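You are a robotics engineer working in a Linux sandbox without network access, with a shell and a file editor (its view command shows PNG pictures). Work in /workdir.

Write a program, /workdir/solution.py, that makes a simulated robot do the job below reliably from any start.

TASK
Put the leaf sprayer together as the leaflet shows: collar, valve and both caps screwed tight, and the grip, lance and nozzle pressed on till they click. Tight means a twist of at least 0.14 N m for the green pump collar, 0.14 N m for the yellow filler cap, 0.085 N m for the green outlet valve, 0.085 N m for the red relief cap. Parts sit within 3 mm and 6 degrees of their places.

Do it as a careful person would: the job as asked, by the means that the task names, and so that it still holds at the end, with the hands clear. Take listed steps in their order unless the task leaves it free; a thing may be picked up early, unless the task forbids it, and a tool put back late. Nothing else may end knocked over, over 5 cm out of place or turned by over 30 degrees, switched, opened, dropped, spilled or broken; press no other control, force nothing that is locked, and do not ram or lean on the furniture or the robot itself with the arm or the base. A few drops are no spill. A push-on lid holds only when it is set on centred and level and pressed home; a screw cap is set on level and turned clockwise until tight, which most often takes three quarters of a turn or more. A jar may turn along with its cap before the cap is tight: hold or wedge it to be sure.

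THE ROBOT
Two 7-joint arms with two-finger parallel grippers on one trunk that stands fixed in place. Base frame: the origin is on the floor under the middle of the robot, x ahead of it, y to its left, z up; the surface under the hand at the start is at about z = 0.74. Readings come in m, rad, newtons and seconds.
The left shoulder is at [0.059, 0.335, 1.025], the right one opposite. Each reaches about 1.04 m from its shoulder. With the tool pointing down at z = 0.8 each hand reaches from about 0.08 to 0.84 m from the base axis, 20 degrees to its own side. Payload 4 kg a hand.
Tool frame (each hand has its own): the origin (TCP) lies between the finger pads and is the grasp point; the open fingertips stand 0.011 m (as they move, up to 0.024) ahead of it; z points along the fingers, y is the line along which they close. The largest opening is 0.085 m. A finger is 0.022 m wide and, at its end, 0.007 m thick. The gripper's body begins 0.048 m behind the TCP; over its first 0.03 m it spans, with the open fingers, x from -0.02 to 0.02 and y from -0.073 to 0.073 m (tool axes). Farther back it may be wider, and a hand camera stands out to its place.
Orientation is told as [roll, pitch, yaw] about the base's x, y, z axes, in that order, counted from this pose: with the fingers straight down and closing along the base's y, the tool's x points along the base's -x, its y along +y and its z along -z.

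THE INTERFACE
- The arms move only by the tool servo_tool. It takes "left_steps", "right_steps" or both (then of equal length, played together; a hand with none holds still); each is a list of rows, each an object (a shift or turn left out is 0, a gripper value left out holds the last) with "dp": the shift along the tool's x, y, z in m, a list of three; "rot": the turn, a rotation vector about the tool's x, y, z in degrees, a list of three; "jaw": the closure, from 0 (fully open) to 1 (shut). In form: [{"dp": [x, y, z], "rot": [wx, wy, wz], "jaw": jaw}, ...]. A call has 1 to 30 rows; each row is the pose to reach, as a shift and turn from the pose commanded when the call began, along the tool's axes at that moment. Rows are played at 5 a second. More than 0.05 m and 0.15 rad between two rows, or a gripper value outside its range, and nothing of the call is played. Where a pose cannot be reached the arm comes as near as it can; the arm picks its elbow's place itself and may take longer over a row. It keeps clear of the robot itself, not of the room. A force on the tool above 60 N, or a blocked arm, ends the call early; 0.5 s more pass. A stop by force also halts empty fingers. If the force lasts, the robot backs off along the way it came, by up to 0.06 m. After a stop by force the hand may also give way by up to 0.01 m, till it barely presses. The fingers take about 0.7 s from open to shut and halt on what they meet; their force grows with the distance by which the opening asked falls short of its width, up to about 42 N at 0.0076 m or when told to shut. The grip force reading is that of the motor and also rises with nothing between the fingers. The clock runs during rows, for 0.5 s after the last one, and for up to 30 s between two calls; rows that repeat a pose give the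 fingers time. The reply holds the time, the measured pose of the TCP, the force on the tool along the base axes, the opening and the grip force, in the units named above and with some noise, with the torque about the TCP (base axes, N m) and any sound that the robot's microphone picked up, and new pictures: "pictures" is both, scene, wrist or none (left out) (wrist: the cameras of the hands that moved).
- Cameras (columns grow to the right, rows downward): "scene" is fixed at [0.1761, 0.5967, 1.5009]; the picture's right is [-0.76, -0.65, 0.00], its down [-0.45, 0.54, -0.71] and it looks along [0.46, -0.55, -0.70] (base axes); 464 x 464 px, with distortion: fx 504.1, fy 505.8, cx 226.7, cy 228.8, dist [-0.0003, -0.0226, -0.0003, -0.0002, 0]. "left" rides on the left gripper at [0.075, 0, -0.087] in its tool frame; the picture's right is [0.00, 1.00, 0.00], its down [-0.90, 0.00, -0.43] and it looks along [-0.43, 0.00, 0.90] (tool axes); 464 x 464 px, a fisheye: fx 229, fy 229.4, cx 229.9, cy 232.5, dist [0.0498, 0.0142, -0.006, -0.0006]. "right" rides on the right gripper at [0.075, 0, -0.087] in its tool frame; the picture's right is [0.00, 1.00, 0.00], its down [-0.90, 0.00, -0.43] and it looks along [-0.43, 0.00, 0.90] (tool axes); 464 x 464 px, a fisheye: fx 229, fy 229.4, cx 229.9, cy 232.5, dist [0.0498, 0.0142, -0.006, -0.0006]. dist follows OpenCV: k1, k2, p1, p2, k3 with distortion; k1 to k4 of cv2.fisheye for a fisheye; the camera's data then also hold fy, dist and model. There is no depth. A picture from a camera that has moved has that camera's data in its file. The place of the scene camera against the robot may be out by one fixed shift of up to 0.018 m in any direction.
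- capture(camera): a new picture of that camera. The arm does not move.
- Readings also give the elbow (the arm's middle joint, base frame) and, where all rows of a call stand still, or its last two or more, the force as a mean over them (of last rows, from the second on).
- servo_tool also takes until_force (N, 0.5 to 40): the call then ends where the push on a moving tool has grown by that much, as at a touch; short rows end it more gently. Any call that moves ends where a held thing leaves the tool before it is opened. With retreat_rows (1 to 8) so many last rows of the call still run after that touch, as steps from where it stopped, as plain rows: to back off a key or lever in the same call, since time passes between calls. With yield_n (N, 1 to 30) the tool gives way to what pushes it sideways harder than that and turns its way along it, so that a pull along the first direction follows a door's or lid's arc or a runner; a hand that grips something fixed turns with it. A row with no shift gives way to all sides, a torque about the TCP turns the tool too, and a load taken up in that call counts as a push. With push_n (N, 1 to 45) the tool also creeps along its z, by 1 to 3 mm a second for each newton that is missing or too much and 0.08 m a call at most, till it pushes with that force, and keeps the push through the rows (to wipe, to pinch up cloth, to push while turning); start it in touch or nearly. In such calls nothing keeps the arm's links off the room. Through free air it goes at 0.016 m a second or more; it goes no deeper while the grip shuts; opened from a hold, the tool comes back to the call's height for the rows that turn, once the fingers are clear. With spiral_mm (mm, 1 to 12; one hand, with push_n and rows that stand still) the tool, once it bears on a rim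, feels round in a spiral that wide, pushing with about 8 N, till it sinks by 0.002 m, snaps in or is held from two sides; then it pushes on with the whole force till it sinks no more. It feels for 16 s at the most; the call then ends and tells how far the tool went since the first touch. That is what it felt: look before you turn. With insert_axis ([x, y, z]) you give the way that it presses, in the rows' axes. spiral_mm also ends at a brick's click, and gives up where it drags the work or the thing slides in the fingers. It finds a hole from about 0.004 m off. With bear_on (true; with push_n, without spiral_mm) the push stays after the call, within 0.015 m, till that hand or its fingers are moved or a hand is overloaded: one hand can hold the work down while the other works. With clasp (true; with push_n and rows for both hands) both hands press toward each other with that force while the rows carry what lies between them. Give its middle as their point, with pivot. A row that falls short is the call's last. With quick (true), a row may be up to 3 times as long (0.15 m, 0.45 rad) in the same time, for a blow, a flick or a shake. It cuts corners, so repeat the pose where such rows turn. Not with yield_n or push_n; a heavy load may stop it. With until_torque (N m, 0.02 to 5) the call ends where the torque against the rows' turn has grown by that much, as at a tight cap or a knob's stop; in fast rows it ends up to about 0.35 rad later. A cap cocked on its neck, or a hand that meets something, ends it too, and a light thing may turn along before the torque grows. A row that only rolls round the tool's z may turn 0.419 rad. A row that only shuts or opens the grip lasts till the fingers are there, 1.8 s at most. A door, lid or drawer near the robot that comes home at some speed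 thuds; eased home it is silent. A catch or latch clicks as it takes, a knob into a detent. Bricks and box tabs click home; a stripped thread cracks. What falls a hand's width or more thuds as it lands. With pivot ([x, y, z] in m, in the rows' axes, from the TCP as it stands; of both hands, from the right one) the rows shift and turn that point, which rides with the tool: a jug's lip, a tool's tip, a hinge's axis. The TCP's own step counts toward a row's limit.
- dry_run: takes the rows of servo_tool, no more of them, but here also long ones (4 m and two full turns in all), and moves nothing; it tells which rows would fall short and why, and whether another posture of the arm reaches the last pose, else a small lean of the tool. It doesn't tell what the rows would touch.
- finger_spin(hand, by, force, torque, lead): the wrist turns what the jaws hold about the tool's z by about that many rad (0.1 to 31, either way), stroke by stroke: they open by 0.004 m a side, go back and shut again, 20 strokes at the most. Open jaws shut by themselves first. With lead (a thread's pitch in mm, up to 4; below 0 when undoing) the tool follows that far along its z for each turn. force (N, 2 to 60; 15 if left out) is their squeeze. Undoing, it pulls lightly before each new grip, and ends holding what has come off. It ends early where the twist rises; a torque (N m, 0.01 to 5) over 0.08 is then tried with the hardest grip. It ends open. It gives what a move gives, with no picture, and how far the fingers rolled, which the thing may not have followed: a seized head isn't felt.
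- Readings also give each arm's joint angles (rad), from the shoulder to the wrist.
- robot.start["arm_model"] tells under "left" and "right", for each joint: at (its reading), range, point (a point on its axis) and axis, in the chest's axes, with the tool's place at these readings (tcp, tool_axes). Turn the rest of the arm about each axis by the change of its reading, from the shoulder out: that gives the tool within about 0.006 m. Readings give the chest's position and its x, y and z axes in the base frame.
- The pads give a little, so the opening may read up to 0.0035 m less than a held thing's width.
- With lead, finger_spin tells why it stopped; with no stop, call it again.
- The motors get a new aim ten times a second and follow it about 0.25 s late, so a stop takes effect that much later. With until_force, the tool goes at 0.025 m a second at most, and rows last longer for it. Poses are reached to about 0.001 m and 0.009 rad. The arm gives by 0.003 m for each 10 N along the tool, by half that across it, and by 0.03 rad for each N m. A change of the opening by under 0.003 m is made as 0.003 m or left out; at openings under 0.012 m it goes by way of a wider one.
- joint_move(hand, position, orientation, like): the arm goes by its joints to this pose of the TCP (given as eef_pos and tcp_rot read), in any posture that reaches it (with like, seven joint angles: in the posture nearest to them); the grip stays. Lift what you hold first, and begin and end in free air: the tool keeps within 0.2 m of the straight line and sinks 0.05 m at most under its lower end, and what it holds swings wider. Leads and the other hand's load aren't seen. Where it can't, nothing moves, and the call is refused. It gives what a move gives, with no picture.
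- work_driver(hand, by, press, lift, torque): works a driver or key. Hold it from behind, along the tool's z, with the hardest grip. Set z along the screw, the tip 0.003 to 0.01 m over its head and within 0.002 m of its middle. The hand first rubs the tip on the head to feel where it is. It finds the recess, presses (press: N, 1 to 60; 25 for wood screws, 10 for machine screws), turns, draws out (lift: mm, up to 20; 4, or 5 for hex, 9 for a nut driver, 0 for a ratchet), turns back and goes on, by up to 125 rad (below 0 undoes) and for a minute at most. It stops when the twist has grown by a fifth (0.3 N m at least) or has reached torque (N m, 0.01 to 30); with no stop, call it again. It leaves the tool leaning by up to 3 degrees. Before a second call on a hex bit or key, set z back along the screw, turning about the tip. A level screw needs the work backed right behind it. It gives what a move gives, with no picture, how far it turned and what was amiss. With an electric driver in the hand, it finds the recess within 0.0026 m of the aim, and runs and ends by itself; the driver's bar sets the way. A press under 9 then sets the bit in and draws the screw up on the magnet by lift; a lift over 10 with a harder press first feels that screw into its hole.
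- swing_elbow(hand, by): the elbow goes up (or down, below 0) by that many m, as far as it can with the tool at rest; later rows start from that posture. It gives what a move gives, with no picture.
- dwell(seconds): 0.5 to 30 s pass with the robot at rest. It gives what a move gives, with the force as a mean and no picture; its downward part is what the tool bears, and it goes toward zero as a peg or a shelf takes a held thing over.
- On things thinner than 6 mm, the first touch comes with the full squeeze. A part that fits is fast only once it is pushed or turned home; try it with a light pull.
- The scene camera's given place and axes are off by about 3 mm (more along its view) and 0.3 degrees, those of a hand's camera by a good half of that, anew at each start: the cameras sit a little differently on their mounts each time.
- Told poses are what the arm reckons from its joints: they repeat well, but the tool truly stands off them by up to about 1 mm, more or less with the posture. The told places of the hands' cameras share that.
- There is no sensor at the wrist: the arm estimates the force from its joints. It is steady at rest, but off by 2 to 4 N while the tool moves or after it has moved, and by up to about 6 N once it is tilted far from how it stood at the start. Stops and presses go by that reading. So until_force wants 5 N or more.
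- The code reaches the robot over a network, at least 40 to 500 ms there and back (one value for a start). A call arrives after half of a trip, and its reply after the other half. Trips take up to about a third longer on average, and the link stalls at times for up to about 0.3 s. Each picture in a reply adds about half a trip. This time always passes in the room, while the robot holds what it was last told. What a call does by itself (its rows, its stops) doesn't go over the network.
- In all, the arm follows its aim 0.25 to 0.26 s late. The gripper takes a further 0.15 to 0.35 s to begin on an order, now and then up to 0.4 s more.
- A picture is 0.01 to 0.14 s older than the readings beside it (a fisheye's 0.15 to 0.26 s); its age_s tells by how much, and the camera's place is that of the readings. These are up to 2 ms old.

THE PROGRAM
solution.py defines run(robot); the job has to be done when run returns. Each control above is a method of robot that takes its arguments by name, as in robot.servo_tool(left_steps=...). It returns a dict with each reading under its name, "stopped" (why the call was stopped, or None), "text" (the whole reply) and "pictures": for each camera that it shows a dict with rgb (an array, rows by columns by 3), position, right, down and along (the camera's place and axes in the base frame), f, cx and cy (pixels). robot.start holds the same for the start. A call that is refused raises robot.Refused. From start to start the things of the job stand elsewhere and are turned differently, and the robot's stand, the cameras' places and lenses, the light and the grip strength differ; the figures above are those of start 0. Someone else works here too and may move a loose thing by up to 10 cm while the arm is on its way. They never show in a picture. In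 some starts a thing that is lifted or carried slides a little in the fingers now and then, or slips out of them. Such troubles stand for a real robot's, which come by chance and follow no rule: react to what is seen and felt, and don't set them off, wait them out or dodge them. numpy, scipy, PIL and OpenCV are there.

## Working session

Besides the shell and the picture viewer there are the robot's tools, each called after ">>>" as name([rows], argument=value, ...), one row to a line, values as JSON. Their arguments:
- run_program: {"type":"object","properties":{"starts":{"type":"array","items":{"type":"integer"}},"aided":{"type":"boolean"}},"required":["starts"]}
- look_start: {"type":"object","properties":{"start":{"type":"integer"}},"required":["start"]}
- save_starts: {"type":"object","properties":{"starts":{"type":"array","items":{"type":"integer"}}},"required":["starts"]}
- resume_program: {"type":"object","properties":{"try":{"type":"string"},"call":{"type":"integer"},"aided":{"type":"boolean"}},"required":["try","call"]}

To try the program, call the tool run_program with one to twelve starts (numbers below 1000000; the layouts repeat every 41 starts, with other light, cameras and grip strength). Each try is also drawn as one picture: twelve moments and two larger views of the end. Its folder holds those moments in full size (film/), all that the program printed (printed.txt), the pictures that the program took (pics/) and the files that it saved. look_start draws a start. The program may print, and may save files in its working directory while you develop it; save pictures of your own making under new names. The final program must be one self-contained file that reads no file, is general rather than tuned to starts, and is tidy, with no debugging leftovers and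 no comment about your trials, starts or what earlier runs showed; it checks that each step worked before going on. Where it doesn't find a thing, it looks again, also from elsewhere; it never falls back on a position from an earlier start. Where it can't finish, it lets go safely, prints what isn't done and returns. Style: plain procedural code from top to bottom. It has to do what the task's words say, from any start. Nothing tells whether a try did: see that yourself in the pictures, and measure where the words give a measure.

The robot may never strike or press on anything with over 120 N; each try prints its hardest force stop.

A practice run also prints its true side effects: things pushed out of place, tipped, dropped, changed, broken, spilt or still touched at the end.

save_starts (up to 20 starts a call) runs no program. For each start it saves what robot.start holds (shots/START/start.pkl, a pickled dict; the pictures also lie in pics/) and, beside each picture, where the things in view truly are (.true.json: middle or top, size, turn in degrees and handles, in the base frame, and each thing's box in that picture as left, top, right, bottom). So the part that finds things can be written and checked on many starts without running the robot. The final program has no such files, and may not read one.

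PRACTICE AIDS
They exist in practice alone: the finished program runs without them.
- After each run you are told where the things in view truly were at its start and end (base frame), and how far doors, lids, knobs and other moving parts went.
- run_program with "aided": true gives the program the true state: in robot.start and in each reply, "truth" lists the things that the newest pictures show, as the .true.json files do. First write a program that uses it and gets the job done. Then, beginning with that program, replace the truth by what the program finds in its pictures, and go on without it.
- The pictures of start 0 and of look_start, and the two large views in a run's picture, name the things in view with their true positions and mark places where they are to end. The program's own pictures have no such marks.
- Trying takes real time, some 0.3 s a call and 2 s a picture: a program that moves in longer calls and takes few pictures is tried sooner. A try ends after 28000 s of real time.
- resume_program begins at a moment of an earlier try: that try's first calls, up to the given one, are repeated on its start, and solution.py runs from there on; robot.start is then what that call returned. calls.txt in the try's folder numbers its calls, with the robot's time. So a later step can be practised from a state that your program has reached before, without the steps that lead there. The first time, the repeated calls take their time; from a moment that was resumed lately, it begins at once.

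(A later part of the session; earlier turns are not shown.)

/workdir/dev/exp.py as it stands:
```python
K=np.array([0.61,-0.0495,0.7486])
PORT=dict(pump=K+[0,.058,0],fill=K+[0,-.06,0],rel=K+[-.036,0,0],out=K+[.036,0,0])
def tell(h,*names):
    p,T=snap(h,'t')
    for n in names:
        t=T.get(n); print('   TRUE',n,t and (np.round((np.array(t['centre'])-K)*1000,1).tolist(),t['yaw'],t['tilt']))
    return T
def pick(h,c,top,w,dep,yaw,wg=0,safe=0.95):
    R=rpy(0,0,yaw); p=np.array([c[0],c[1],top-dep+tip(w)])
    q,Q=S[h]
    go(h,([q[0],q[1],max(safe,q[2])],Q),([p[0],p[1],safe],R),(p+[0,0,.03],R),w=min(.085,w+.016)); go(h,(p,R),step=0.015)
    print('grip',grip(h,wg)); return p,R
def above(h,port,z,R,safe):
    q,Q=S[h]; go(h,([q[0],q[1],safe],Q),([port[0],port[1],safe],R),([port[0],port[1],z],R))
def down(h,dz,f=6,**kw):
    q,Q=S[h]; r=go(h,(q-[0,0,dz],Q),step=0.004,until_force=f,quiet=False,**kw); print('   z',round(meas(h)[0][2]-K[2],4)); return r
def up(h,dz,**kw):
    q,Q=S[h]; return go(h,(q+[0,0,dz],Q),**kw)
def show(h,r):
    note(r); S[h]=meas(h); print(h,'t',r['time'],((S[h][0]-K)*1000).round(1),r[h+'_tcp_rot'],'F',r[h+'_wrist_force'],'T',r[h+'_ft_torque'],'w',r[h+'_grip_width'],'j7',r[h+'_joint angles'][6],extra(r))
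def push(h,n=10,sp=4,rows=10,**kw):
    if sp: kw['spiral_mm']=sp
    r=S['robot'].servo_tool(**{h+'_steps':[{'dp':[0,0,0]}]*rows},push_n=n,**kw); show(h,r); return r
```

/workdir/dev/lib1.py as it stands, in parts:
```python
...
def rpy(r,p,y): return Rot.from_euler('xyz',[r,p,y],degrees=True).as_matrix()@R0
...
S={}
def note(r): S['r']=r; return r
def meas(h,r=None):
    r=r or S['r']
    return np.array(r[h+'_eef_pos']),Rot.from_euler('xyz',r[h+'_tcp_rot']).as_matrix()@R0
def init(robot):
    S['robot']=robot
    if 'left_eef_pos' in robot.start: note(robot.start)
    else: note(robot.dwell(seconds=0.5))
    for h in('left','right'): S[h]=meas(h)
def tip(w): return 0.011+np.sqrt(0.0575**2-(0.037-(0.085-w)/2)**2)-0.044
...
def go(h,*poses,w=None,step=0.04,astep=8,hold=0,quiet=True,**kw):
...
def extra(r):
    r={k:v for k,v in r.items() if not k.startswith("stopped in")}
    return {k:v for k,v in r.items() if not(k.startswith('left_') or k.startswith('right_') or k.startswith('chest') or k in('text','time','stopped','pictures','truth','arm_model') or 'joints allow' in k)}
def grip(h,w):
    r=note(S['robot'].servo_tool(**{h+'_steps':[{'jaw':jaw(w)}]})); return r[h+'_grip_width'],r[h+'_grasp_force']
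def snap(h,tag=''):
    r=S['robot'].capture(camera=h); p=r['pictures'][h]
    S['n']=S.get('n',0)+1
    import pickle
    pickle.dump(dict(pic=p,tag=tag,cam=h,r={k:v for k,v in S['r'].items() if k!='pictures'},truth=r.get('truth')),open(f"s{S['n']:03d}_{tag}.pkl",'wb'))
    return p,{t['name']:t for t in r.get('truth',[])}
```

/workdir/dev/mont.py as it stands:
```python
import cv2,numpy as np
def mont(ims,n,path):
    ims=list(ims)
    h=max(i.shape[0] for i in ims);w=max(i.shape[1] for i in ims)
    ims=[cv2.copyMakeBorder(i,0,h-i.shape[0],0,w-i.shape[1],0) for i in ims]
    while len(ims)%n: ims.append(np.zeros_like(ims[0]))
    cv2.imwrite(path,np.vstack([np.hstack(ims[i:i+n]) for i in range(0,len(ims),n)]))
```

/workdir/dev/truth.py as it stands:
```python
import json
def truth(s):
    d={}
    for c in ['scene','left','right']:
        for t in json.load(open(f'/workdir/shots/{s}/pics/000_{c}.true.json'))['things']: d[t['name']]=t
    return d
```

View /workdir/dev/leaf.png

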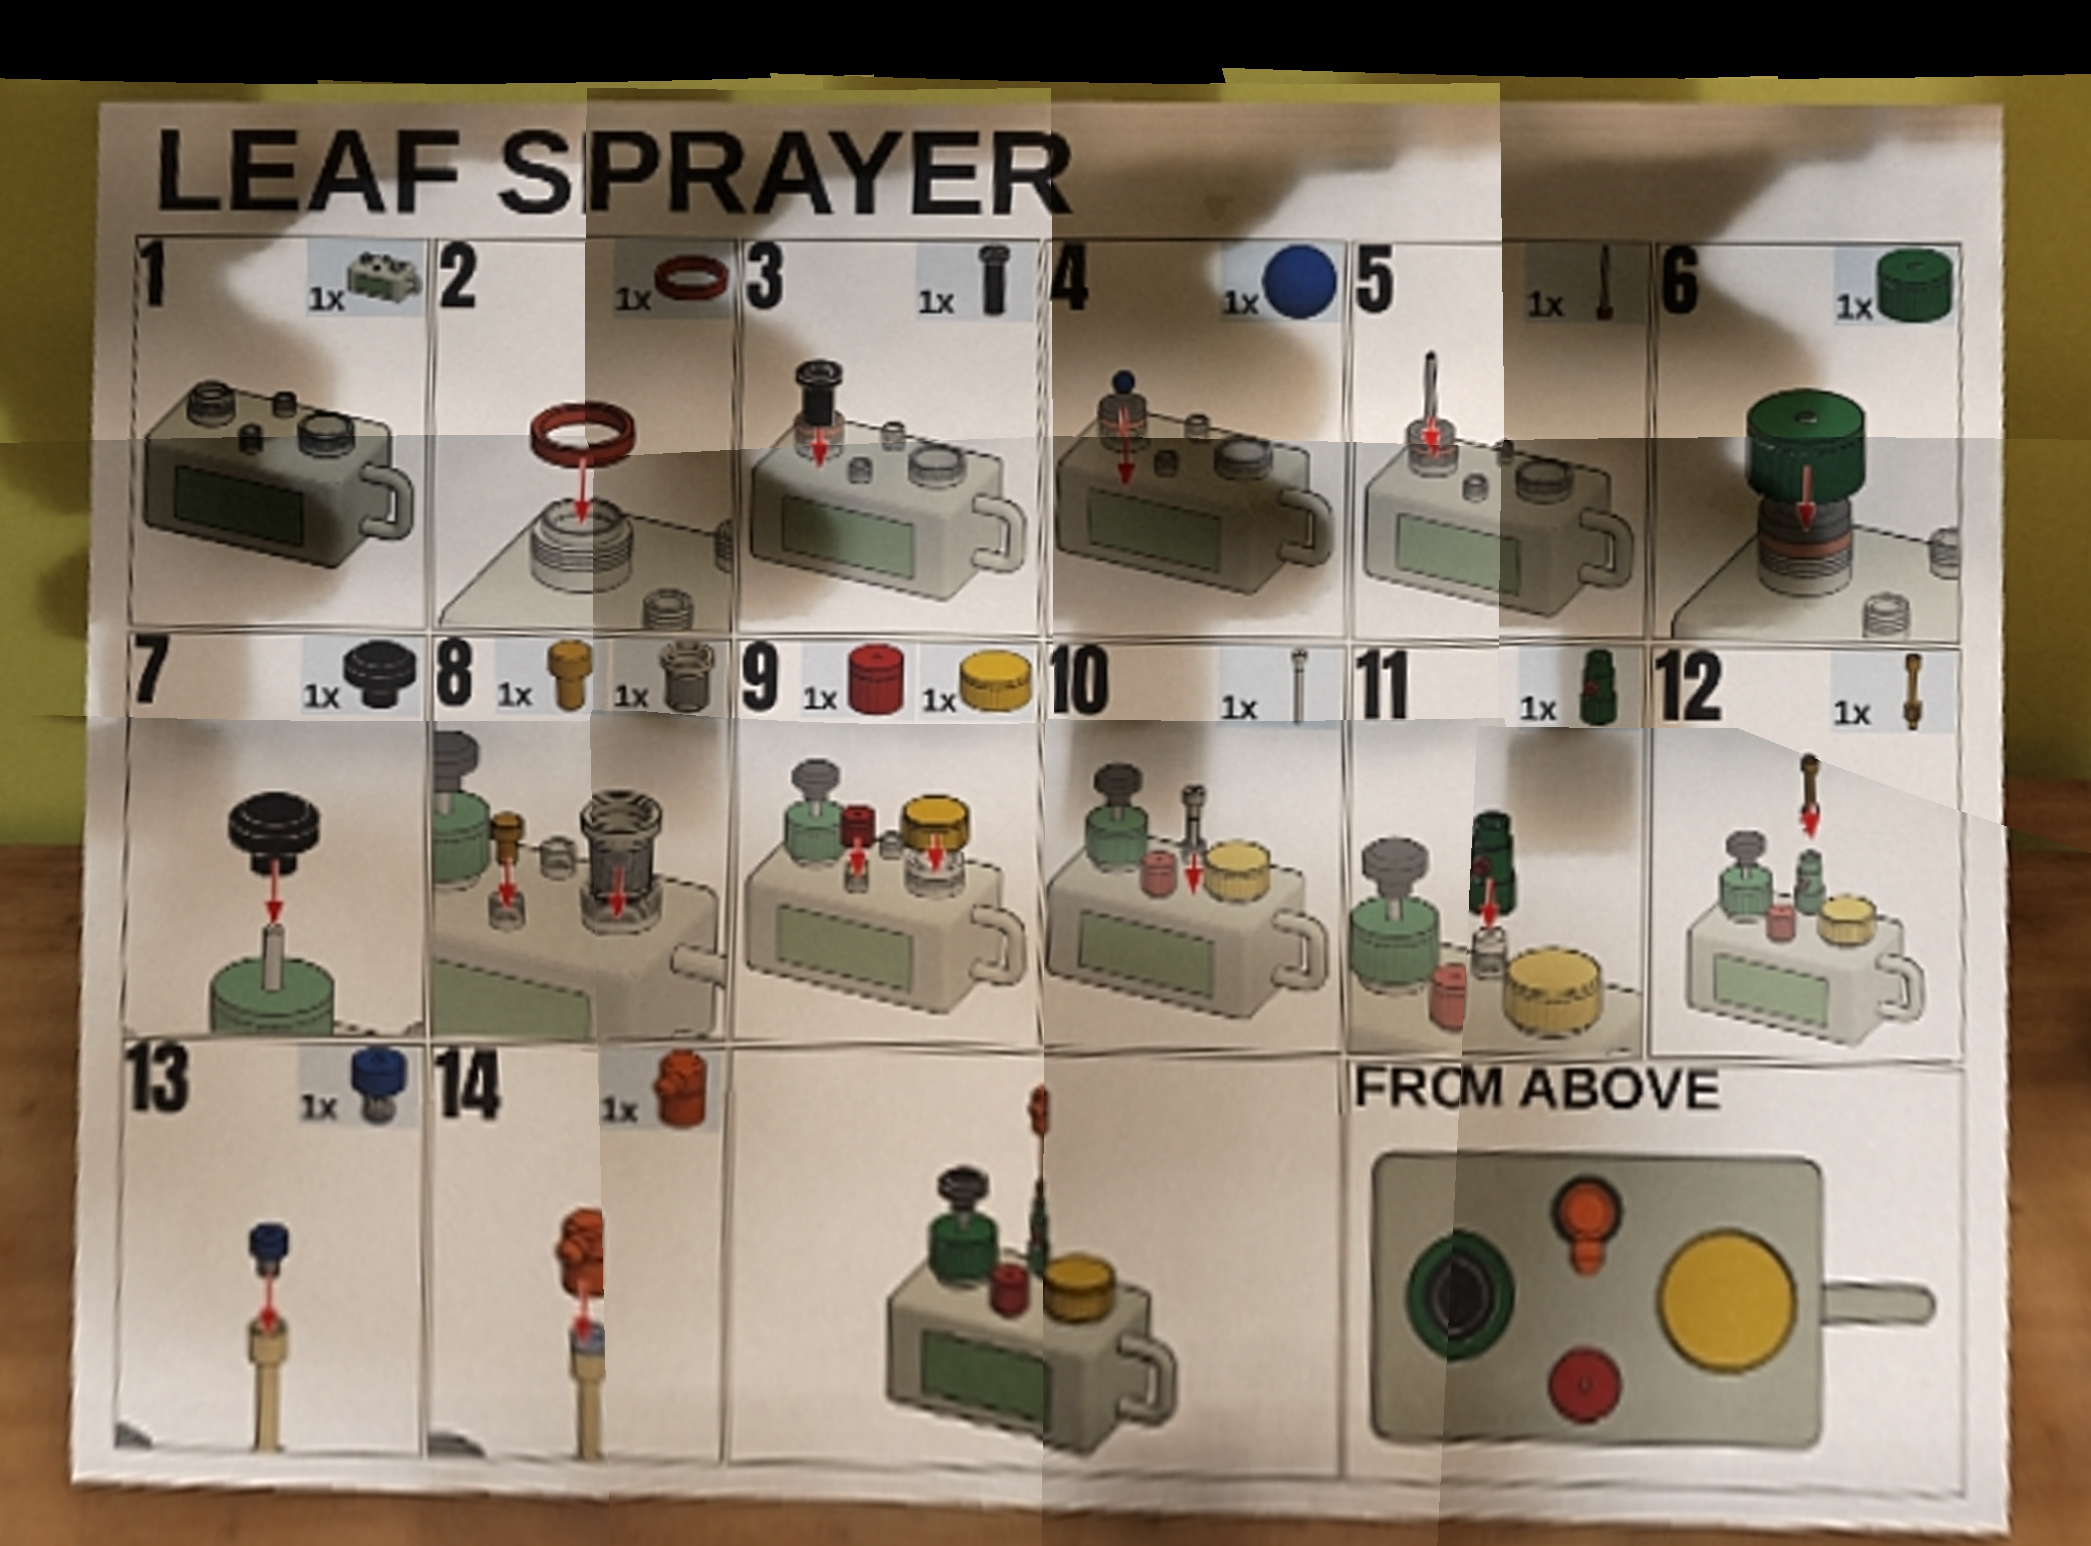

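```bash
cd /workdir; python3 -c "
import sys; sys.path.insert(0,'dev')
from truth import *
for s in (6,):
  for k,t in truth(s).items(): print(k,{a:b for a,b in t.items() if a not in('name','box')})
"; ls runs/012_start6 runs/011_start6; cat runs/012_start6/printed.txt; cat runs/011_start6/printed.txt; cat runs/012_start6/calls.txt | tail -50
```

```text
pump seal {'centre': [0.468, 0.112, 0.753], 'size': [0.043, 0.043, 0.008], 'yaw': -15.0, 'tilt': 0, 'foot_top_z': [0.749, 0.757]}
pump barrel {'centre': [0.67, 0.13, 0.797], 'size': [0.042, 0.042, 0.096], 'yaw': -90.0, 'tilt': 0, 'foot_top_z': [0.749, 0.845]}
valve ball {'centre': [0.534, 0.159, 0.758], 'size': [0.019, 0.019, 0.019], 'yaw': 82.0, 'tilt': 0, 'foot_top_z': [0.749, 0.768]}
pump plunger {'centre': [0.67, 0.21, 0.803], 'size': [0.021, 0.021, 0.109], 'yaw': -90.0, 'tilt': 0, 'foot_top_z': [0.749, 0.858]}
filler strainer {'centre': [0.711, -0.316, 0.775], 'size': [0.05, 0.05, 0.052], 'yaw': -117.0, 'tilt': 0, 'foot_top_z': [0.749, 0.801]}
dip tube {'centre': [0.71, -0.4, 0.802], 'size': [0.019, 0.019, 0.106], 'yaw': -90.0, 'tilt': 0, 'foot_top_z': [0.749, 0.855]}
nozzle filter {'centre': [0.437, -0.275, 0.749], 'size': [0.016, 0.016, 0.019], 'yaw': -152.0, 'tilt': 0, 'foot_top_z': [0.74, 0.759]}
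relief poppet {'centre': [0.461, 0.308, 0.763], 'size': [0.019, 0.019, 0.028], 'yaw': 98.0, 'tilt': 0, 'foot_top_z': [0.749, 0.777]}
green pump collar {'centre': [0.615, 0.305, 0.765], 'size': [0.054, 0.054, 0.033], 'yaw': -21.0, 'tilt': 0, 'foot_top_z': [0.749, 0.782]}
black pump grip {'centre': [0.584, 0.22, 0.763], 'size': [0.04, 0.04, 0.029], 'yaw': 31.0, 'tilt': 0, 'foot_top_z': [0.749, 0.778]}
yellow filler cap {'centre': [0.631, -0.496, 0.754], 'size': [0.059, 0.059, 0.027], 'yaw': 108.0, 'tilt': 0, 'foot_top_z': [0.74, 0.767]}
green outlet valve {'centre': [0.428, -0.404, 0.753], 'size': [0.03, 0.035, 0.059], 'yaw': -43.0, 'tilt': 94, 'foot_top_z': [0.732, 0.774]}
brass lance {'centre': [0.68, 0.29, 0.793], 'size': [0.018, 0.018, 0.089], 'yaw': -90.0, 'tilt': 0, 'foot_top_z': [0.749, 0.838]}
orange nozzle {'centre': [0.627, -0.401, 0.759], 'size': [0.024, 0.038, 0.034], 'yaw': 78.0, 'tilt': 90, 'foot_top_z': [0.743, 0.776]}
red relief cap {'centre': [0.488, -0.406, 0.763], 'size': [0.03, 0.03, 0.028], 'yaw': -62.0, 'tilt': 0, 'foot_top_z': [0.749, 0.777]}
sprayer tank {'centre': [0.61, -0.075, 0.81], 'size': [0.251, 0.12, 0.122], 'yaw': -90.0, 'tilt': 0, 'foot_top_z': [0.749, 0.87]}
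runs/011_start6:
calls.txt
film
film.png
pics
printed.txt
s001_t.pkl
s002_t.pkl
s003_t.pkl
s004_t.pkl
s005_t.pkl
s006_t.pkl
s007_t.pkl
s008_t.pkl
s009_t.pkl
s010_t.pkl
solution.py

runs/012_start6:
calls.txt
film
film.png
pics
printed.txt
s001_t.pkl
s002_t.pkl
s003_t.pkl
s004_t.pkl
s005_t.pkl
s006_t.pkl
s007_t.pkl
s008_t.pkl
s009_t.pkl
s010_t.pkl
s011_t.pkl
s012_t.pkl
solution.py
left t 98.8 err [-0.8 -0.5 -0.5] 0.36 F [-0.7, 3.5, -1.9] T [-0.74, -0.08, 0.01] w 0.054  {}
   TRUE green pump collar ([3.0, 56.5, 148.4], -22.0, 1)
   TRUE pump plunger ([2.0, 56.5, 112.4], -80.0, 2)
left t 100.3 err [-0.2 -0.1 31.6] 0.36 F [0.9, 0.9, -2.2] T [-0.24, 0.11, 0.06] w 0.054 stopped in row 4 (left hand): the force on the tool changed by as much as w {}
   z 0.1653
   TRUE green pump collar ([4.0, 56.5, 146.4], -22.0, 5)
   TRUE pump plunger ([4.0, 56.5, 112.4], -78.0, 3)
left t 123.5 [  1.3  56.7 169. ] [0.002, 0.009, 2.782] F [1.1, -0.6, -1.3] T [-0.16, 0.33, -0.07] w 0.008 j7 -0.141 {'fingers rolled': 3.491, 'strokes': 2}
   TRUE green pump collar ([1.0, 55.5, 127.4], 138.0, 0)
   TRUE sprayer tank ([1.0, -27.5, 61.4], -90.0, 0)
left t 171.1 [  1.1  57.7 169.1] [-0.012, -0.01, 0.204] F [-1.9, 0.9, -0.6] T [-0.07, -0.1, 0.01] w 0.0136 j7 2.206 {'fingers rolled': 12.008, 'strokes': 5}
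   TRUE green pump collar ([1.0, 56.5, 127.4], 125.0, 0)
   TRUE sprayer tank ([1.0, -26.5, 61.4], -90.0, 0)
p_force: 0.4
left_joint angles: [0.34, 0.937, -0.51, 0.88, 0.412, 1.389, 2.206]
left_elbow: [0.3801, 0.223, 1.276]
right_eef_pos: [0.4197, -0.4001, 1.0495]
right_tcp_rot: [-0.002, 0.005, -1.573]
right_wrist_force: [-0.1, -1.6, 0.9]
right_mean force: [-0.28, -1.68, 0.84]
right_ft_torque: [0.19, -0.12, -0.03]
right_grip_width: 0.0853
right_grasp_force: 0.1
right_joint angles: [-0.223, 0.154, -0.026, 1.681, 0.0, 1.311, 1.766]
right_elbow: [0.121, -0.349, 1.4409]
chest position: [0.0002, -0.0, 1.0249]
chest axes: [[1.0, 0.0, 0.0], [0.0, 1.0, 0.0], [0.0, 0.0, 1.0]]
fingers rolled: 12.008
strokes: 5
grip (0.0, 22.2)
   TRUE pump plunger ([2.0, 56.5, 112.4], -47.0, 1)
   TRUE sprayer tank None
   TRUE green pump collar ([1.0, 56.5, 127.4], 125.0, 0)
   TRUE black pump grip ([-74.0, 201.5, 14.4], 32.0, 0)
   TRUE pump plunger ([2.0, 56.5, 112.4], -47.0, 1)
left t 188.2 err [-0.1 -0.3  1. ] 0.02 F [-1.3, -0.3, 2.5] T [-0.09, -0.21, 0.05] w 0.0  {}
   z 0.1906
   TRUE black pump grip ([-74.0, 201.5, 14.4], 32.0, 0)
   TRUE pump plunger ([2.0, 56.5, 112.4], -47.0, 1)
left t 191.0 [  1.1  56.6 190.2] [0.002, 0.003, 3.142] F [-3.3, 0.7, 9.6] T [-0.04, -0.19, 0.07] w 0.0 j7 -0.494 {}
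   TRUE black pump grip ([-74.0, 201.5, 14.4], 32.0, 0)
   TRUE pump plunger ([2.0, 56.5, 111.4], -47.0, 1)
left t 193.9 [  1.4  56.5 189.9] [0.004, 0.005, 3.142] F [-4.4, 1.6, 14.9] T [-0.04, -0.13, 0.08] w 0.0 j7 -0.494 {}
   TRUE black pump grip ([-74.0, 201.5, 14.4], 32.0, 0)
   TRUE pump plunger ([2.0, 56.5, 111.4], -47.0, 1)
left t 196.7 [  1.6  56.4 189.7] [0.007, 0.011, 3.142] F [-4.9, 2.9, 20.7] T [-0.14, -0.11, 0.16] w 0.0 j7 -0.494 {}
   TRUE black pump grip ([-74.0, 201.5, 14.4], 32.0, 0)
   TRUE pump plunger ([2.0, 55.5, 111.4], -47.0, 1)
left t 199.5 [  1.9  56.2 189.4] [0.009, 0.013, 3.142] F [-6.0, 3.7, 24.6] T [-0.14, -0.08, 0.15] w 0.0 j7 -0.494 {}
   TRUE black pump grip ([-74.0, 201.5, 14.4], 32.0, 0)
   TRUE pump plunger ([2.0, 55.5, 111.4], -47.0, 1)
left t 203.1 err [  0.1   0.8 -19.7] 1.05 F [0.0, 1.1, -2.0] T [-0.27, 0.02, 0.03] w 0.0596  {}
   TRUE black pump grip ([-74.0, 201.5, 14.4], 32.0, 0)
   TRUE pump plunger ([2.0, 55.5, 112.4], -47.0, 1)
grip (0.008, 28.8)
   TRUE pump seal ([-142.0, 160.5, 35.4], -18.0, 4)
   TRUE pump seal ([0.0, 57.5, 132.4], -18.0, 4)
left t 15.9 err [-0.4  0.2  3.5] 0.28 F [-1.3, 1.4, 1.1] T [-0.29, -0.07, 0.04] w 0.008 stopped in row 3 (left hand): the force on the tool changed by as much as w {}
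   z 0.1462
   TRUE pump seal ([0.0, 57.5, 123.4], -18.0, 4)
(0.0159, 0.0)
   TRUE pump seal ([0.0, 57.5, 119.4], -18.0, 0)
   TRUE sprayer tank ([0.0, -25.5, 61.4], -90.0, 0)
grip (0.042, 28.8)
left t 32.4 err [ 0.  -0.3  3.4] 0.31 F [-0.8, 0.8, 3.0] T [-0.04, 0.16, 0.0] w 0.042  {}
   z 0.1462
   TRUE pump barrel ([1.0, 58.5, 83.4], -90.0, 0)
   TRUE pump seal ([0.0, 57.5, 119.4], -18.0, 0)
   TRUE sprayer tank ([0.0, -25.5, 61.4], -90.0, 0)
grip (0.0188, 28.8)
(0.0304, 0.1) {'heard': 'thud'}
grip (0.008, 28.8)
left t 56.0 err [-0.2  0.4  6.4] 0.33 F [0.2, 1.1, -3.3] T [-0.19, 0.12, 0.08] w 0.008 stopped in row 4 (left hand): the force on the tool changed by as much as w {}
   z 0.2408
   TRUE pump plunger ([2.0, 59.5, 183.4], -90.0, 1)
   TRUE pump barrel ([1.0, 58.5, 83.4], -90.0, 0)
left t 78.1 [  1.8  59.7 167.4] [-0.015, 0.004, 1.054] F [-1.3, -0.7, 6.0] T [-0.17, -0.25, 0.09] w 0.008 j7 1.457 {'the left tool went since the first touch': [0.0001, 0.0003, -0.002]}
   TRUE pump plunger ([3.0, 58.5, 111.4], -81.0, 3)
   TRUE pump barrel ([3.0, 55.5, 83.4], -90.0, 0)
   TRUE sprayer tank ([2.0, -28.5, 61.4], -90.0, 0)
left t 79.5 err [ 0.4  0.1 70.5] 0.52 F [0.6, -0.2, -0.4] T [-0.35, 0.0, 0.02] w 0.008 stopped in row 3 (left hand): the force on the tool changed by as much as w {}
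   z 0.1679
left t 80.7 err [-0.9  1.2 -0. ] 0.61 F [2.9, 1.5, 0.7] T [-0.34, 0.04, -0.05] w 0.008  {}
left t 82.7 err [-1.7  1.1 -1.7] 0.65 F [-1.2, 1.7, -1.7] T [-0.35, -0.18, 0.09] w 0.0296  {}
   TRUE pump plunger ([-3.0, 60.5, 112.4], -83.0, 6)
   TRUE valve ball ([1.0, 57.5, 48.4], 83.0, 5)
   TRUE pump barrel ([1.0, 57.5, 83.4], -90.0, 0)
   TRUE sprayer tank ([1.0, -26.5, 61.4], -90.0, 0)
[-0.0074  0.0638  0.1828]
left t 88.3 err [-2.3  2.1  2.2] 0.6 F [-0.7, 0.9, -1.5] T [-0.31, -0.12, 0.01] w 0.0696  {}
left t 89.4 err [-3.   2.9  1.2] 0.68 F [-0.3, 0.6, 0.5] T [-0.11, -0.04, 0.0] w 0.0696  {}
grip (0.054, 28.1)
o 0.035229166503893405
   TRUE green pump collar ([-4.0, 62.5, 187.4], -22.0, 1)
   TRUE pump plunger ([-3.0, 59.5, 112.4], -83.0, 6)
left t 97.3 err [ 0.2 -0.1  0.1] 0.44 F [-0.7, 1.1, -0.2] T [-0.16, -0.1, -0.05] w 0.054  {}
   z 0.1683
   TRUE green pump collar ([-4.0, 63.5, 149.4], -22.0, 1)
   TRUE pump plunger ([-2.0, 60.5, 112.4], -83.0, 5)
30 47.6 s servo_tool
31 48.6 s servo_tool
32 50.1 s servo_tool
33 50.9 s servo_tool
34 52.3 s servo_tool
35 54.5 s servo_tool
36 56.0 s servo_tool
37 56.2 s capture
38 78.1 s servo_tool
39 78.2 s capture
40 79.5 s servo_tool
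41 80.7 s servo_tool
42 81.9 s servo_tool
43 82.7 s servo_tool
44 82.8 s capture
45 88.3 s servo_tool
46 89.4 s servo_tool
47 91.1 s servo_tool
48 94.5 s servo_tool
49 94.6 s capture
50 97.3 s servo_tool
51 98.8 s servo_tool
52 98.9 s capture
53 100.3 s servo_tool
54 100.5 s capture
55 123.5 s finger_spin
56 123.6 s capture
57 171.1 s finger_spin
58 171.2 s capture
59 172.9 s servo_tool
60 173.9 s servo_tool
61 180.3 s servo_tool
62 181.4 s servo_tool
63 183.0 s servo_tool
64 183.3 s capture
65 186.4 s servo_tool
66 186.5 s capture
67 188.2 s servo_tool
68 188.3 s capture
69 191.0 s servo_tool
70 191.2 s capture
71 193.9 s servo_tool
72 194.0 s capture
73 196.7 s servo_tool
74 196.8 s capture
75 199.5 s servo_tool
76 199.6 s capture
77 202.2 s servo_tool
78 203.1 s servo_tool
79 203.2 s capture
```

```bash
cd /workdir; python3 -c "
import sys; sys.path.insert(0,'dev')
from mont import *
mont([cv2.resize(cv2.imread(f'shots/6/pics/000_{c}.png'),None,fx=1.4,fy=1.4) for c in ('scene','left','right')],3,'dev/a.png')
"
```

```text
(no output)
```

View /workdir/dev/a.png

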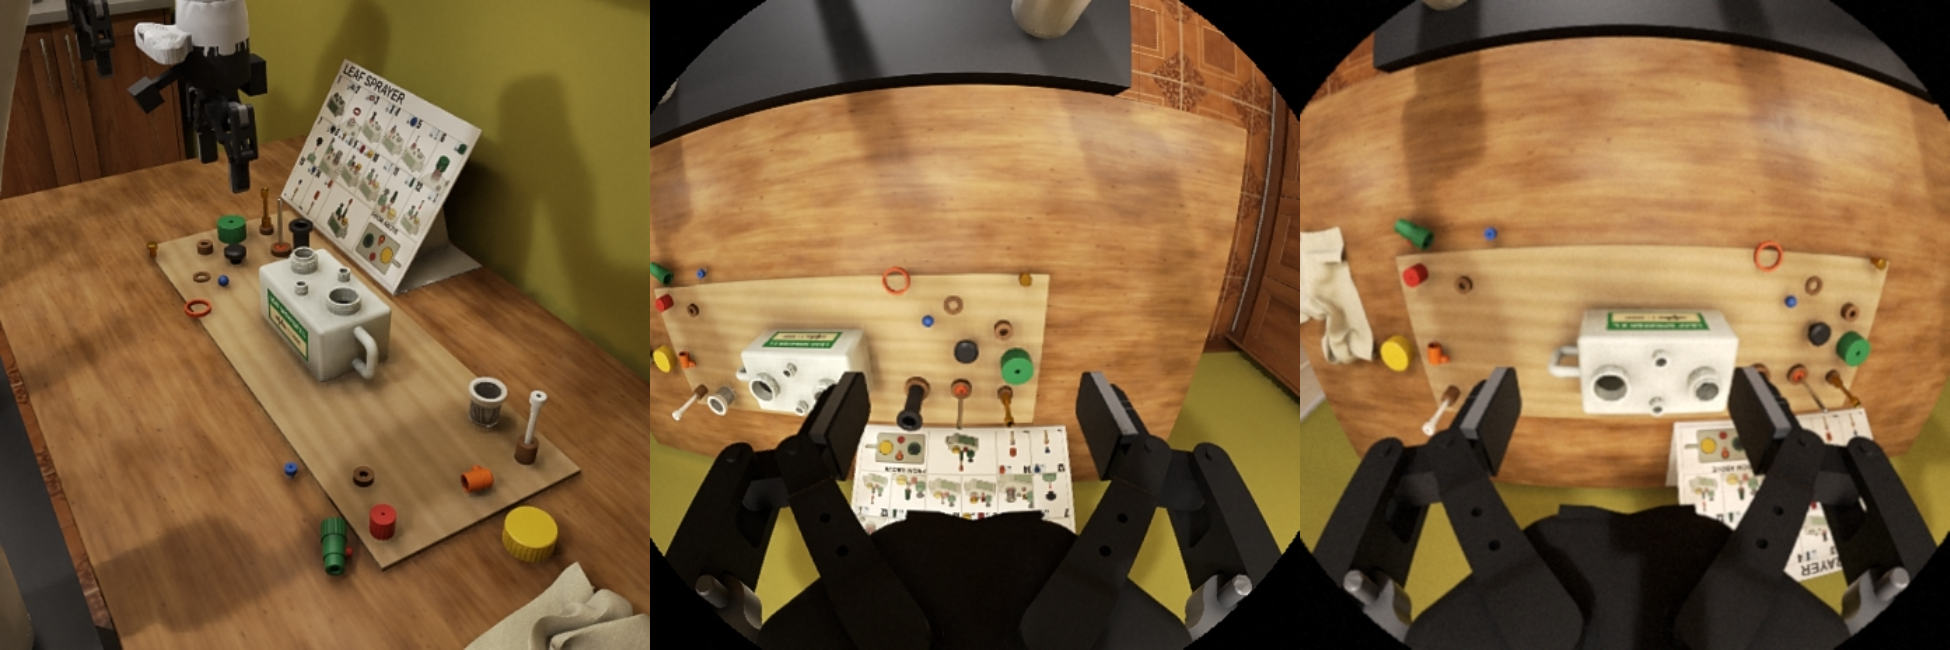

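```bash
cd /workdir; cat > dev/e1.py <<'EOF'
def run(robot):
    init(robot)
    h='left'; P=PORT['pump']+[.001,-.0015,0]
    R=rpy(0,0,180)
    q,Q=S[h]; go(h,([P[0],P[1],q[2]],R),w=.068)
    go(h,([P[0],P[1],K[2]+.144-.020+tip(.054)],R),step=.015); 
    print(grip(h,.050)); tell(h,'green pump collar','sprayer tank')
    for i in range(2):
        r=robot.finger_spin(hand=h,by=14,force=15,torque=0.2,lead=3); show(h,r); tell(h,'green pump collar','sprayer tank','pump barrel','pump seal')
        print(r['stopped'])
    grip(h,.075); up(h,.08)
    c=K+[-.074,.2015,0]
    p,R=pick(h,c,0.7776,.04,.016,180)
    o=p[2]-0.7486; T=tell(h,'pump plunger','sprayer tank','green pump collar','black pump grip')
    above(h,P+[.001,0,0],K[2]+.172+o,R,.98); tell(h,'black pump grip','pump plunger'); down(h,.02); tell(h,'black pump grip','pump plunger')
    for f in (10,15,20,25):
        push(h,f,0); tell(h,'black pump grip','pump plunger')
    grip(h,.06); up(h,.04);  tell(h,'black pump grip','pump plunger')
    robot.capture(camera='scene')
EOF
cat dev/lib1.py dev/exp.py dev/e1.py > solution.py
```

```text
(no output)
```

>>> resume_program(try="012_start6", call=60, aided=true)

```text
start 6: the program ran to its end; ended at 292 s after 30 calls; force stops 0; side effects: none; picture: runs/013_start6/film.png
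truly, at the start (base frame, m): pump seal middle [0.468, 0.112, 0.753], turned -15.0 degrees; pump barrel middle [0.67, 0.13, 0.797], turned -90.0 degrees; valve ball middle [0.534, 0.159, 0.758], turned 82.0 degrees; pump plunger middle [0.67, 0.21, 0.803], turned -90.0 degrees; filler strainer middle [0.711, -0.316, 0.775], turned -117.0 degrees; dip tube middle [0.71, -0.4, 0.802], turned -90.0 degrees; nozzle filter middle [0.437, -0.275, 0.749], turned -152.0 degrees; relief poppet middle [0.461, 0.308, 0.763], turned 98.0 degrees; green pump collar middle [0.615, 0.305, 0.765], turned -21.0 degrees; black pump grip middle [0.584, 0.22, 0.763], turned 31.0 degrees; yellow filler cap middle [0.631, -0.496, 0.754], turned 108.0 degrees; green outlet valve middle [0.428, -0.404, 0.753], turned -43.0 degrees; brass lance middle [0.68, 0.29, 0.793], turned -90.0 degrees; orange nozzle middle [0.627, -0.401, 0.759], turned 78.0 degrees; red relief cap middle [0.488, -0.406, 0.763], turned -62.0 degrees; sprayer tank middle [0.61, -0.075, 0.81], turned -90.0 degrees
truly, at the end (base frame, m): pump plunger middle [0.589, -0.005, 0.861], turned 87.0 degrees; filler strainer middle [0.711, -0.316, 0.775], turned -117.0 degrees; dip tube middle [0.71, -0.4, 0.802], turned -90.0 degrees; nozzle filter middle [0.437, -0.275, 0.749], turned -152.0 degrees; relief poppet middle [0.461, 0.308, 0.763], turned 98.0 degrees; green pump collar middle [0.59, -0.005, 0.87], turned -39.0 degrees; black pump grip middle [0.597, 0.241, 0.763], turned 42.0 degrees; yellow filler cap middle [0.631, -0.496, 0.754], turned 108.0 degrees; green outlet valve middle [0.428, -0.404, 0.753], turned -43.0 degrees; brass lance middle [0.68, 0.29, 0.793], turned -90.0 degrees; orange nozzle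 middle [0.627, -0.401, 0.759], turned 78.0 degrees; red relief cap middle [0.488, -0.406, 0.763], turned -62.0 degrees; sprayer tank middle [0.588, 0.078, 0.81], turned 91.0 degrees; sprayer board middle [0.61, -0.05, 0.759], turned -90.0 degrees; sprayer leaflet middle [0.872, 0.21, 0.873], turned -90.0 degrees; muslin middle [0.547, -0.643, 0.757], its own corners [[0.653, -0.579, 0.741], [0.612, -0.685, 0.741], [0.574, -0.785, 0.761], [0.4, -0.572, 0.741]], 38% lying open
0.4  56.1 139.1] [0.001, 0.004, 0.389] F [-2.2, 0.5, -0.8] T [-0.18, -0.25, 0.08] w 0.0668 j7 2.011 {'fingers rolled': 1.169, 'strokes': 3}
   TRUE green pump collar ([-2.0, 54.5, 121.4], -30.0, 0)
   TRUE sprayer tank ([-16.0, 136.5, 61.4], 100.0, 0)
   TRUE pump barrel None
   TRUE pump seal None
the twist at the wrist rose to the torque asked for
left t 267.1 err [ 0.6 -5.3 16.6] 2.24 F [-8.9, -0.9, 28.4] T [-1.54, -0.13, -0.07] w 0.0668  {}
left t 268.3 err [ 3.4 -4.  45. ] 5.95 F [-1.7, 4.4, 9.3] T [-0.81, -0.02, -0.05] w 0.0628 stopped in row 3 (left hand): the held thing left the tool; the commanded p {}
grip (0.0612, 11.3)
   TRUE pump plunger None
   TRUE sprayer tank ([-23.0, 144.5, 61.4], 89.0, 0)
   TRUE green pump collar ([-25.0, 60.5, 121.4], -41.0, 0)
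   TRUE black pump grip ([-13.0, 290.5, 14.4], 42.0, 0)
left t 275.1 err [-74.4 140.5 -71.4] 4.21 F [0.0, 0.6, 0.6] T [-0.14, -0.04, -0.03] w 0.0524 stopped in row 2 (left hand): the held thing left the tool; the commanded p {}
   TRUE black pump grip ([-13.0, 290.5, 14.4], 42.0, 0)
   TRUE pump plunger ([-23.0, 45.5, 112.4], 98.0, 1)
left t 277.2 err [-0.5  0.2  3.6] 0.0 F [0.4, 1.3, 2.2] T [-0.22, 0.1, 0.25] w 0.0 stopped in row 5 (left hand): the force on the tool changed by as much as w {}
   z 0.1198
   TRUE black pump grip ([-13.0, 290.5, 14.4], 42.0, 0)
   TRUE pump plunger ([-23.0, 45.5, 112.4], 98.0, 1)
left t 280.0 [-72.1 197.1 119.5] [0.066, 0.025, 3.122] F [-2.5, 2.9, 10.0] T [-0.28, 0.23, 0.25] w 0.0 j7 -0.258 {}
   TRUE black pump grip ([-13.0, 290.5, 14.4], 42.0, 0)
   TRUE pump plunger ([-23.0, 45.5, 112.4], 98.0, 1)
left t 282.8 [-72.1 197.  119.4] [0.065, 0.025, 3.122] F [-3.6, 4.5, 14.8] T [-0.24, 0.26, 0.23] w 0.0 j7 -0.26 {}
   TRUE black pump grip ([-13.0, 290.5, 14.4], 42.0, 0)
   TRUE pump plunger ([-23.0, 45.5, 112.4], 98.0, 1)
left t 285.6 [-72.  197.  119.4] [0.065, 0.025, 3.122] F [-4.5, 5.0, 18.5] T [-0.2, 0.34, 0.21] w 0.0 j7 -0.26 {}
   TRUE black pump grip ([-13.0, 290.5, 14.4], 42.0, 0)
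   TRUE pump plunger ([-22.0, 45.5, 112.4], 98.0, 1)
left t 288.4 [-69.3 195.  119.4] [0.069, 0.029, 3.12] F [-3.5, 4.0, 23.7] T [-0.54, 0.4, 0.01] w 0.0 j7 -0.257 {}
   TRUE black pump grip ([-13.0, 290.5, 14.4], 42.0, 0)
   TRUE pump plunger ([-19.0, 43.5, 112.4], 92.0, 1)
left t 291.9 err [ -2.4   1.3 -16. ] 0.45 F [-1.4, 0.5, -0.2] T [-0.21, -0.15, -0.13] w 0.0596  {}
   TRUE black pump grip ([-13.0, 290.5, 14.4], 42.0, 0)
   TRUE pump plunger ([-21.0, 44.5, 112.4], 87.0, 1)
```

```bash
cd /workdir; head -12 runs/013_start6/printed.txt; tail -32 runs/013_start6/calls.txt
```

```text
(0.0532, 19.7)
   TRUE green pump collar ([1.0, 56.5, 127.4], 125.0, 0)
   TRUE sprayer tank ([1.0, -26.5, 61.4], -90.0, 0)
left t 244.0 [  0.2  56.8 139.2] [-0.002, -0.005, 1.712] F [-0.6, 0.6, -0.8] T [-0.16, -0.07, 0.0] w 0.0664 j7 0.798 {'fingers rolled': 13.998, 'strokes': 6}
   TRUE green pump collar ([1.0, 56.5, 122.4], 43.0, 0)
   TRUE sprayer tank ([-79.0, 79.5, 61.4], 163.0, 0)
   TRUE pump barrel None
   TRUE pump seal None
None
left t 258.6 [  0.4  56.1 139.1] [0.001, 0.004, 0.389] F [-2.2, 0.5, -0.8] T [-0.18, -0.25, 0.08] w 0.0668 j7 2.011 {'fingers rolled': 1.169, 'strokes': 3}
   TRUE green pump collar ([-2.0, 54.5, 121.4], -30.0, 0)
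   TRUE sprayer tank ([-16.0, 136.5, 61.4], 100.0, 0)
59 172.9 s servo_tool
60 173.9 s servo_tool
61 178.9 s servo_tool
62 180.8 s servo_tool
63 182.2 s servo_tool
64 182.3 s capture
65 244.0 s finger_spin
66 244.1 s capture
67 258.6 s finger_spin
68 258.8 s capture
69 260.1 s servo_tool
70 261.1 s servo_tool
71 267.1 s servo_tool
72 268.3 s servo_tool
73 273.9 s servo_tool
74 274.1 s capture
75 275.1 s servo_tool
76 275.2 s capture
77 277.2 s servo_tool
78 277.3 s capture
79 280.0 s servo_tool
80 280.1 s capture
81 282.8 s servo_tool
82 282.9 s capture
83 285.6 s servo_tool
84 285.7 s capture
85 288.4 s servo_tool
86 288.5 s capture
87 291.1 s servo_tool
88 291.9 s servo_tool
89 292.1 s capture
90 292.3 s capture
```

View /workdir/runs/013_start6/film.png

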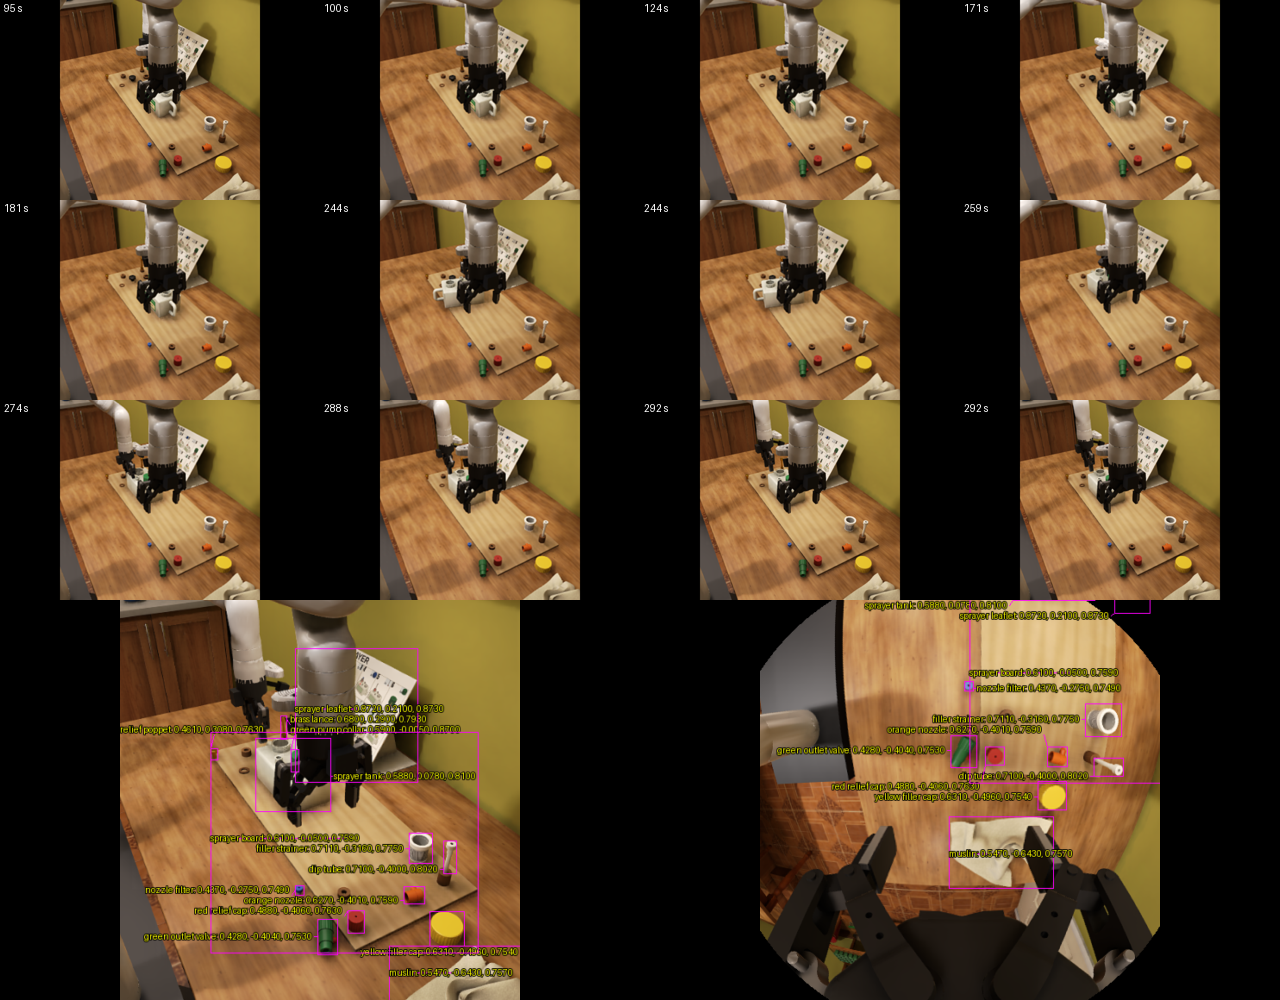

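```bash
cd /workdir
cat > dev/e1.py <<'EOF'
def turn(h,deg,step=15,hold=0,**kw):
    n=int(np.ceil(abs(deg)/step))
    rows=[{'rot':[0,0,deg*k/n]} for k in range(1,n+1)]; rows+=[rows[-1]]*hold
    r=note(S['robot'].servo_tool(**{h+'_steps':rows},**kw)); S[h]=meas(h)
    print('turn',deg,'t',r['time'],((S[h][0]-K)*1000).round(1),'yaw',round(np.degrees(r[h+'_tcp_rot'][2]),1),'F',r[h+'_wrist_force'],'Tz',r[h+'_ft_torque'][2],'w',r[h+'_grip_width'],(r['stopped'] or '')[:90],extra(r)); return r
def brief(h,*names):
    p,T=snap(h,'t'); print('     ',*[(n[-6:],T.get(n) and (np.round((np.array(T[n]['centre'])-K)*1000).tolist(),T[n]['yaw'],T[n]['tilt'])) for n in names])
def run(robot):
    init(robot)
    h='left'; P=PORT['pump']+[.001,-.0015,0]
    q,Q=S[h]; go(h,([P[0],P[1],q[2]],rpy(0,0,150)),([P[0],P[1],q[2]],rpy(0,0,300)),w=.068)
    go(h,([P[0],P[1],K[2]+.144-.020+tip(.054)],rpy(0,0,300)),step=.015); 
    N=('green pump collar','sprayer tank')
    for i in range(2):
        print(grip(h,0)); brief(h,*N)
        turn(h,140,push_n=15); brief(h,*N)
        turn(h,140,push_n=15,until_torque=.3); brief(h,*N)
        grip(h,.066); turn(h,-280,step=23)
    print(grip(h,0))
    for i in range(26):
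        r=turn(h,10,step=5,hold=2,push_n=20); print('   ',[k+str(v) for k,v in r.items() if 'mean' in k and h in k])
        if i%4==3: brief(h,*N)
    print(r['text'][:900])
EOF
cat dev/lib1.py dev/exp.py dev/e1.py > solution.py
```

```text
(no output)
```

>>> resume_program(try="012_start6", call=60, aided=true)

```text
start 6: the program ran to its end; ended at 261 s after 52 calls; force stops 0; side effects: spray plunger is still touched; spray collar is still touched; picture: runs/014_start6/film.png
truly, at the start (base frame, m): pump seal middle [0.468, 0.112, 0.753], turned -15.0 degrees; pump barrel middle [0.67, 0.13, 0.797], turned -90.0 degrees; valve ball middle [0.534, 0.159, 0.758], turned 82.0 degrees; pump plunger middle [0.67, 0.21, 0.803], turned -90.0 degrees; filler strainer middle [0.711, -0.316, 0.775], turned -117.0 degrees; dip tube middle [0.71, -0.4, 0.802], turned -90.0 degrees; nozzle filter middle [0.437, -0.275, 0.749], turned -152.0 degrees; relief poppet middle [0.461, 0.308, 0.763], turned 98.0 degrees; green pump collar middle [0.615, 0.305, 0.765], turned -21.0 degrees; black pump grip middle [0.584, 0.22, 0.763], turned 31.0 degrees; yellow filler cap middle [0.631, -0.496, 0.754], turned 108.0 degrees; green outlet valve middle [0.428, -0.404, 0.753], turned -43.0 degrees; brass lance middle [0.68, 0.29, 0.793], turned -90.0 degrees; orange nozzle middle [0.627, -0.401, 0.759], turned 78.0 degrees; red relief cap middle [0.488, -0.406, 0.763], turned -62.0 degrees; sprayer tank middle [0.61, -0.075, 0.81], turned -90.0 degrees
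truly, at the end (base frame, m): pump plunger middle [0.614, 0.006, 0.86], turned -42.0 degrees; filler strainer middle [0.711, -0.316, 0.775], turned -117.0 degrees; dip tube middle [0.71, -0.4, 0.802], turned -90.0 degrees; nozzle filter middle [0.437, -0.275, 0.749], turned -152.0 degrees; relief poppet middle [0.461, 0.308, 0.763], turned 98.0 degrees; green pump collar middle [0.615, 0.006, 0.87], turned 31.0 degrees; black pump grip middle [0.584, 0.22, 0.763], turned 31.0 degrees; yellow filler cap middle [0.631, -0.496, 0.754], turned 108.0 degrees; green outlet valve middle [0.428, -0.404, 0.753], turned -43.0 degrees; brass lance middle [0.68, 0.29, 0.793], turned -90.0 degrees; orange nozzle middle [0.627, -0.401, 0.759], turned 78.0 degrees; red relief cap middle [0.488, -0.406, 0.763], turned -62.0 degrees; sprayer tank middle [0.536, 0.034, 0.81], turned 160.0 degrees; sprayer board middle [0.61, -0.05, 0.759], turned -90.0 degrees; sprayer leaflet middle [0.872, 0.21, 0.873], turned -90.0 degrees; muslin middle [0.547, -0.643, 0.757], its own corners [[0.653, -0.579, 0.741], [0.612, -0.685, 0.741], [0.574, -0.785, 0.761], [0.4, -0.572, 0.741]], 38% lying open
52 w 0.0528  {}
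    ['left_mean force[-1.45, 1.18, 20.78]']
      ('collar', ([4.0, 54.0, 121.0], 129.0, 0)) ('r tank', ([-13.0, -27.0, 61.0], -102.0, 0))
turn 10 t 247.7 [  4.   54.6 117.3] yaw 131.4 F [-2.9, -0.5, 18.9] Tz 0.56 w 0.0528  {}
    ['left_mean force[-2.88, -0.27, 19.1]']
turn 10 t 249.1 [  4.1  54.7 117.3] yaw 121.7 F [0.2, 1.5, 19.0] Tz 0.65 w 0.0528  {}
    ['left_mean force[0.62, 1.35, 19.18]']
turn 10 t 250.5 [  4.2  55.3 117.3] yaw 111.6 F [0.2, 1.1, 20.8] Tz 0.62 w 0.0528  {}
    ['left_mean force[0.05, 1.1, 20.67]']
turn 10 t 251.9 [  4.1  54.8 117.3] yaw 101.6 F [-0.8, 0.9, 19.6] Tz 0.5 w 0.0528  {}
    ['left_mean force[-0.93, 1.06, 20.31]']
      ('collar', ([4.0, 56.0, 121.0], 90.0, 0)) ('r tank', ([-60.0, 2.0, 61.0], -140.0, 0))
turn 10 t 253.6 [  3.5  55.1 117. ] yaw 91.7 F [-0.2, 1.5, 20.6] Tz 0.66 w 0.0528  {}
    ['left_mean force[-0.04, 1.56, 20.33]']
turn 10 t 255.0 [  4.   55.3 117. ] yaw 81.6 F [-1.9, 0.9, 20.7] Tz 0.68 w 0.0528  {}
    ['left_mean force[-1.77, 0.84, 20.6]']
turn 10 t 256.4 [  3.4  55.3 117. ] yaw 71.3 F [-3.8, 0.1, 21.5] Tz 0.54 w 0.0528  {}
    ['left_mean force[-2.83, -0.49, 20.53]']
turn 10 t 257.8 [  3.7  55.3 117. ] yaw 61.5 F [1.0, 2.6, 21.8] Tz 0.67 w 0.0528  {}
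    ['left_mean force[1.02, 2.55, 21.45]']
      ('collar', ([4.0, 56.0, 121.0], 50.0, 0)) ('r tank', ([-79.0, 56.0, 61.0], -180.0, 0))
turn 10 t 259.5 [  3.4  55.2 117. ] yaw 51.5 F [0.1, 1.0, 20.5] Tz 0.79 w 0.0528  {}
    ['left_mean force[-0.2, 0.89, 19.79]']
turn 10 t 260.9 [  4.2  55.2 117.2] yaw 41.7 F [0.0, 0.1, 18.0] Tz 0.56 w 0.0528  {}
    ['left_mean force[-0.4, 0.4, 18.52]']
time: 260.9
left_eef_pos: [0.6142, 0.0057, 0.8658]
left_tcp_rot: [-0.007, 0.0, 0.728]
left_wrist_force: [0.0, 0.1, 18.0]
left_mean force: [-0.4, 0.4, 18.52]
left_ft_torque: [0.03, 0.31, 0.56]
left_grip_width: 0.0528
left_grasp_force: 28.5
left_joint angles: [0.525, 0.946, -0.003, 0.935, 0.002, 1.253, 1.887]
left_elbow: [0.3579, 0.1641, 1.271]
right_eef_pos: [0.4194, -0.4001, 1.0496]
right_tcp_rot: [-0.002, 0.005, -1.573]
right_wrist_force: [-0.6, -2.0, 0.4]
right_mean force: [-0.52, -1.9, 0.49]
right_ft_torque: [0.27, -0.26, -0.05]
right_grip_width: 0.0853
right_grasp_force: 0.1
right_joint angles: [-0.223, 0.154, -0.026, 1.681, 0.0, 1.311, 1.766]
right_elbow: [0.121, -0.349, 1.4409]
left joints allow a turn about the tool's z of: [1.396, -5.411]
chest position: [-0.0002, -0.0, 1.0249]
chest axes: [[1.0, 0.0, 0.0004], [0.0, 1.0, 0.0], [-0.0004, 0.0, 1.0]]
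```

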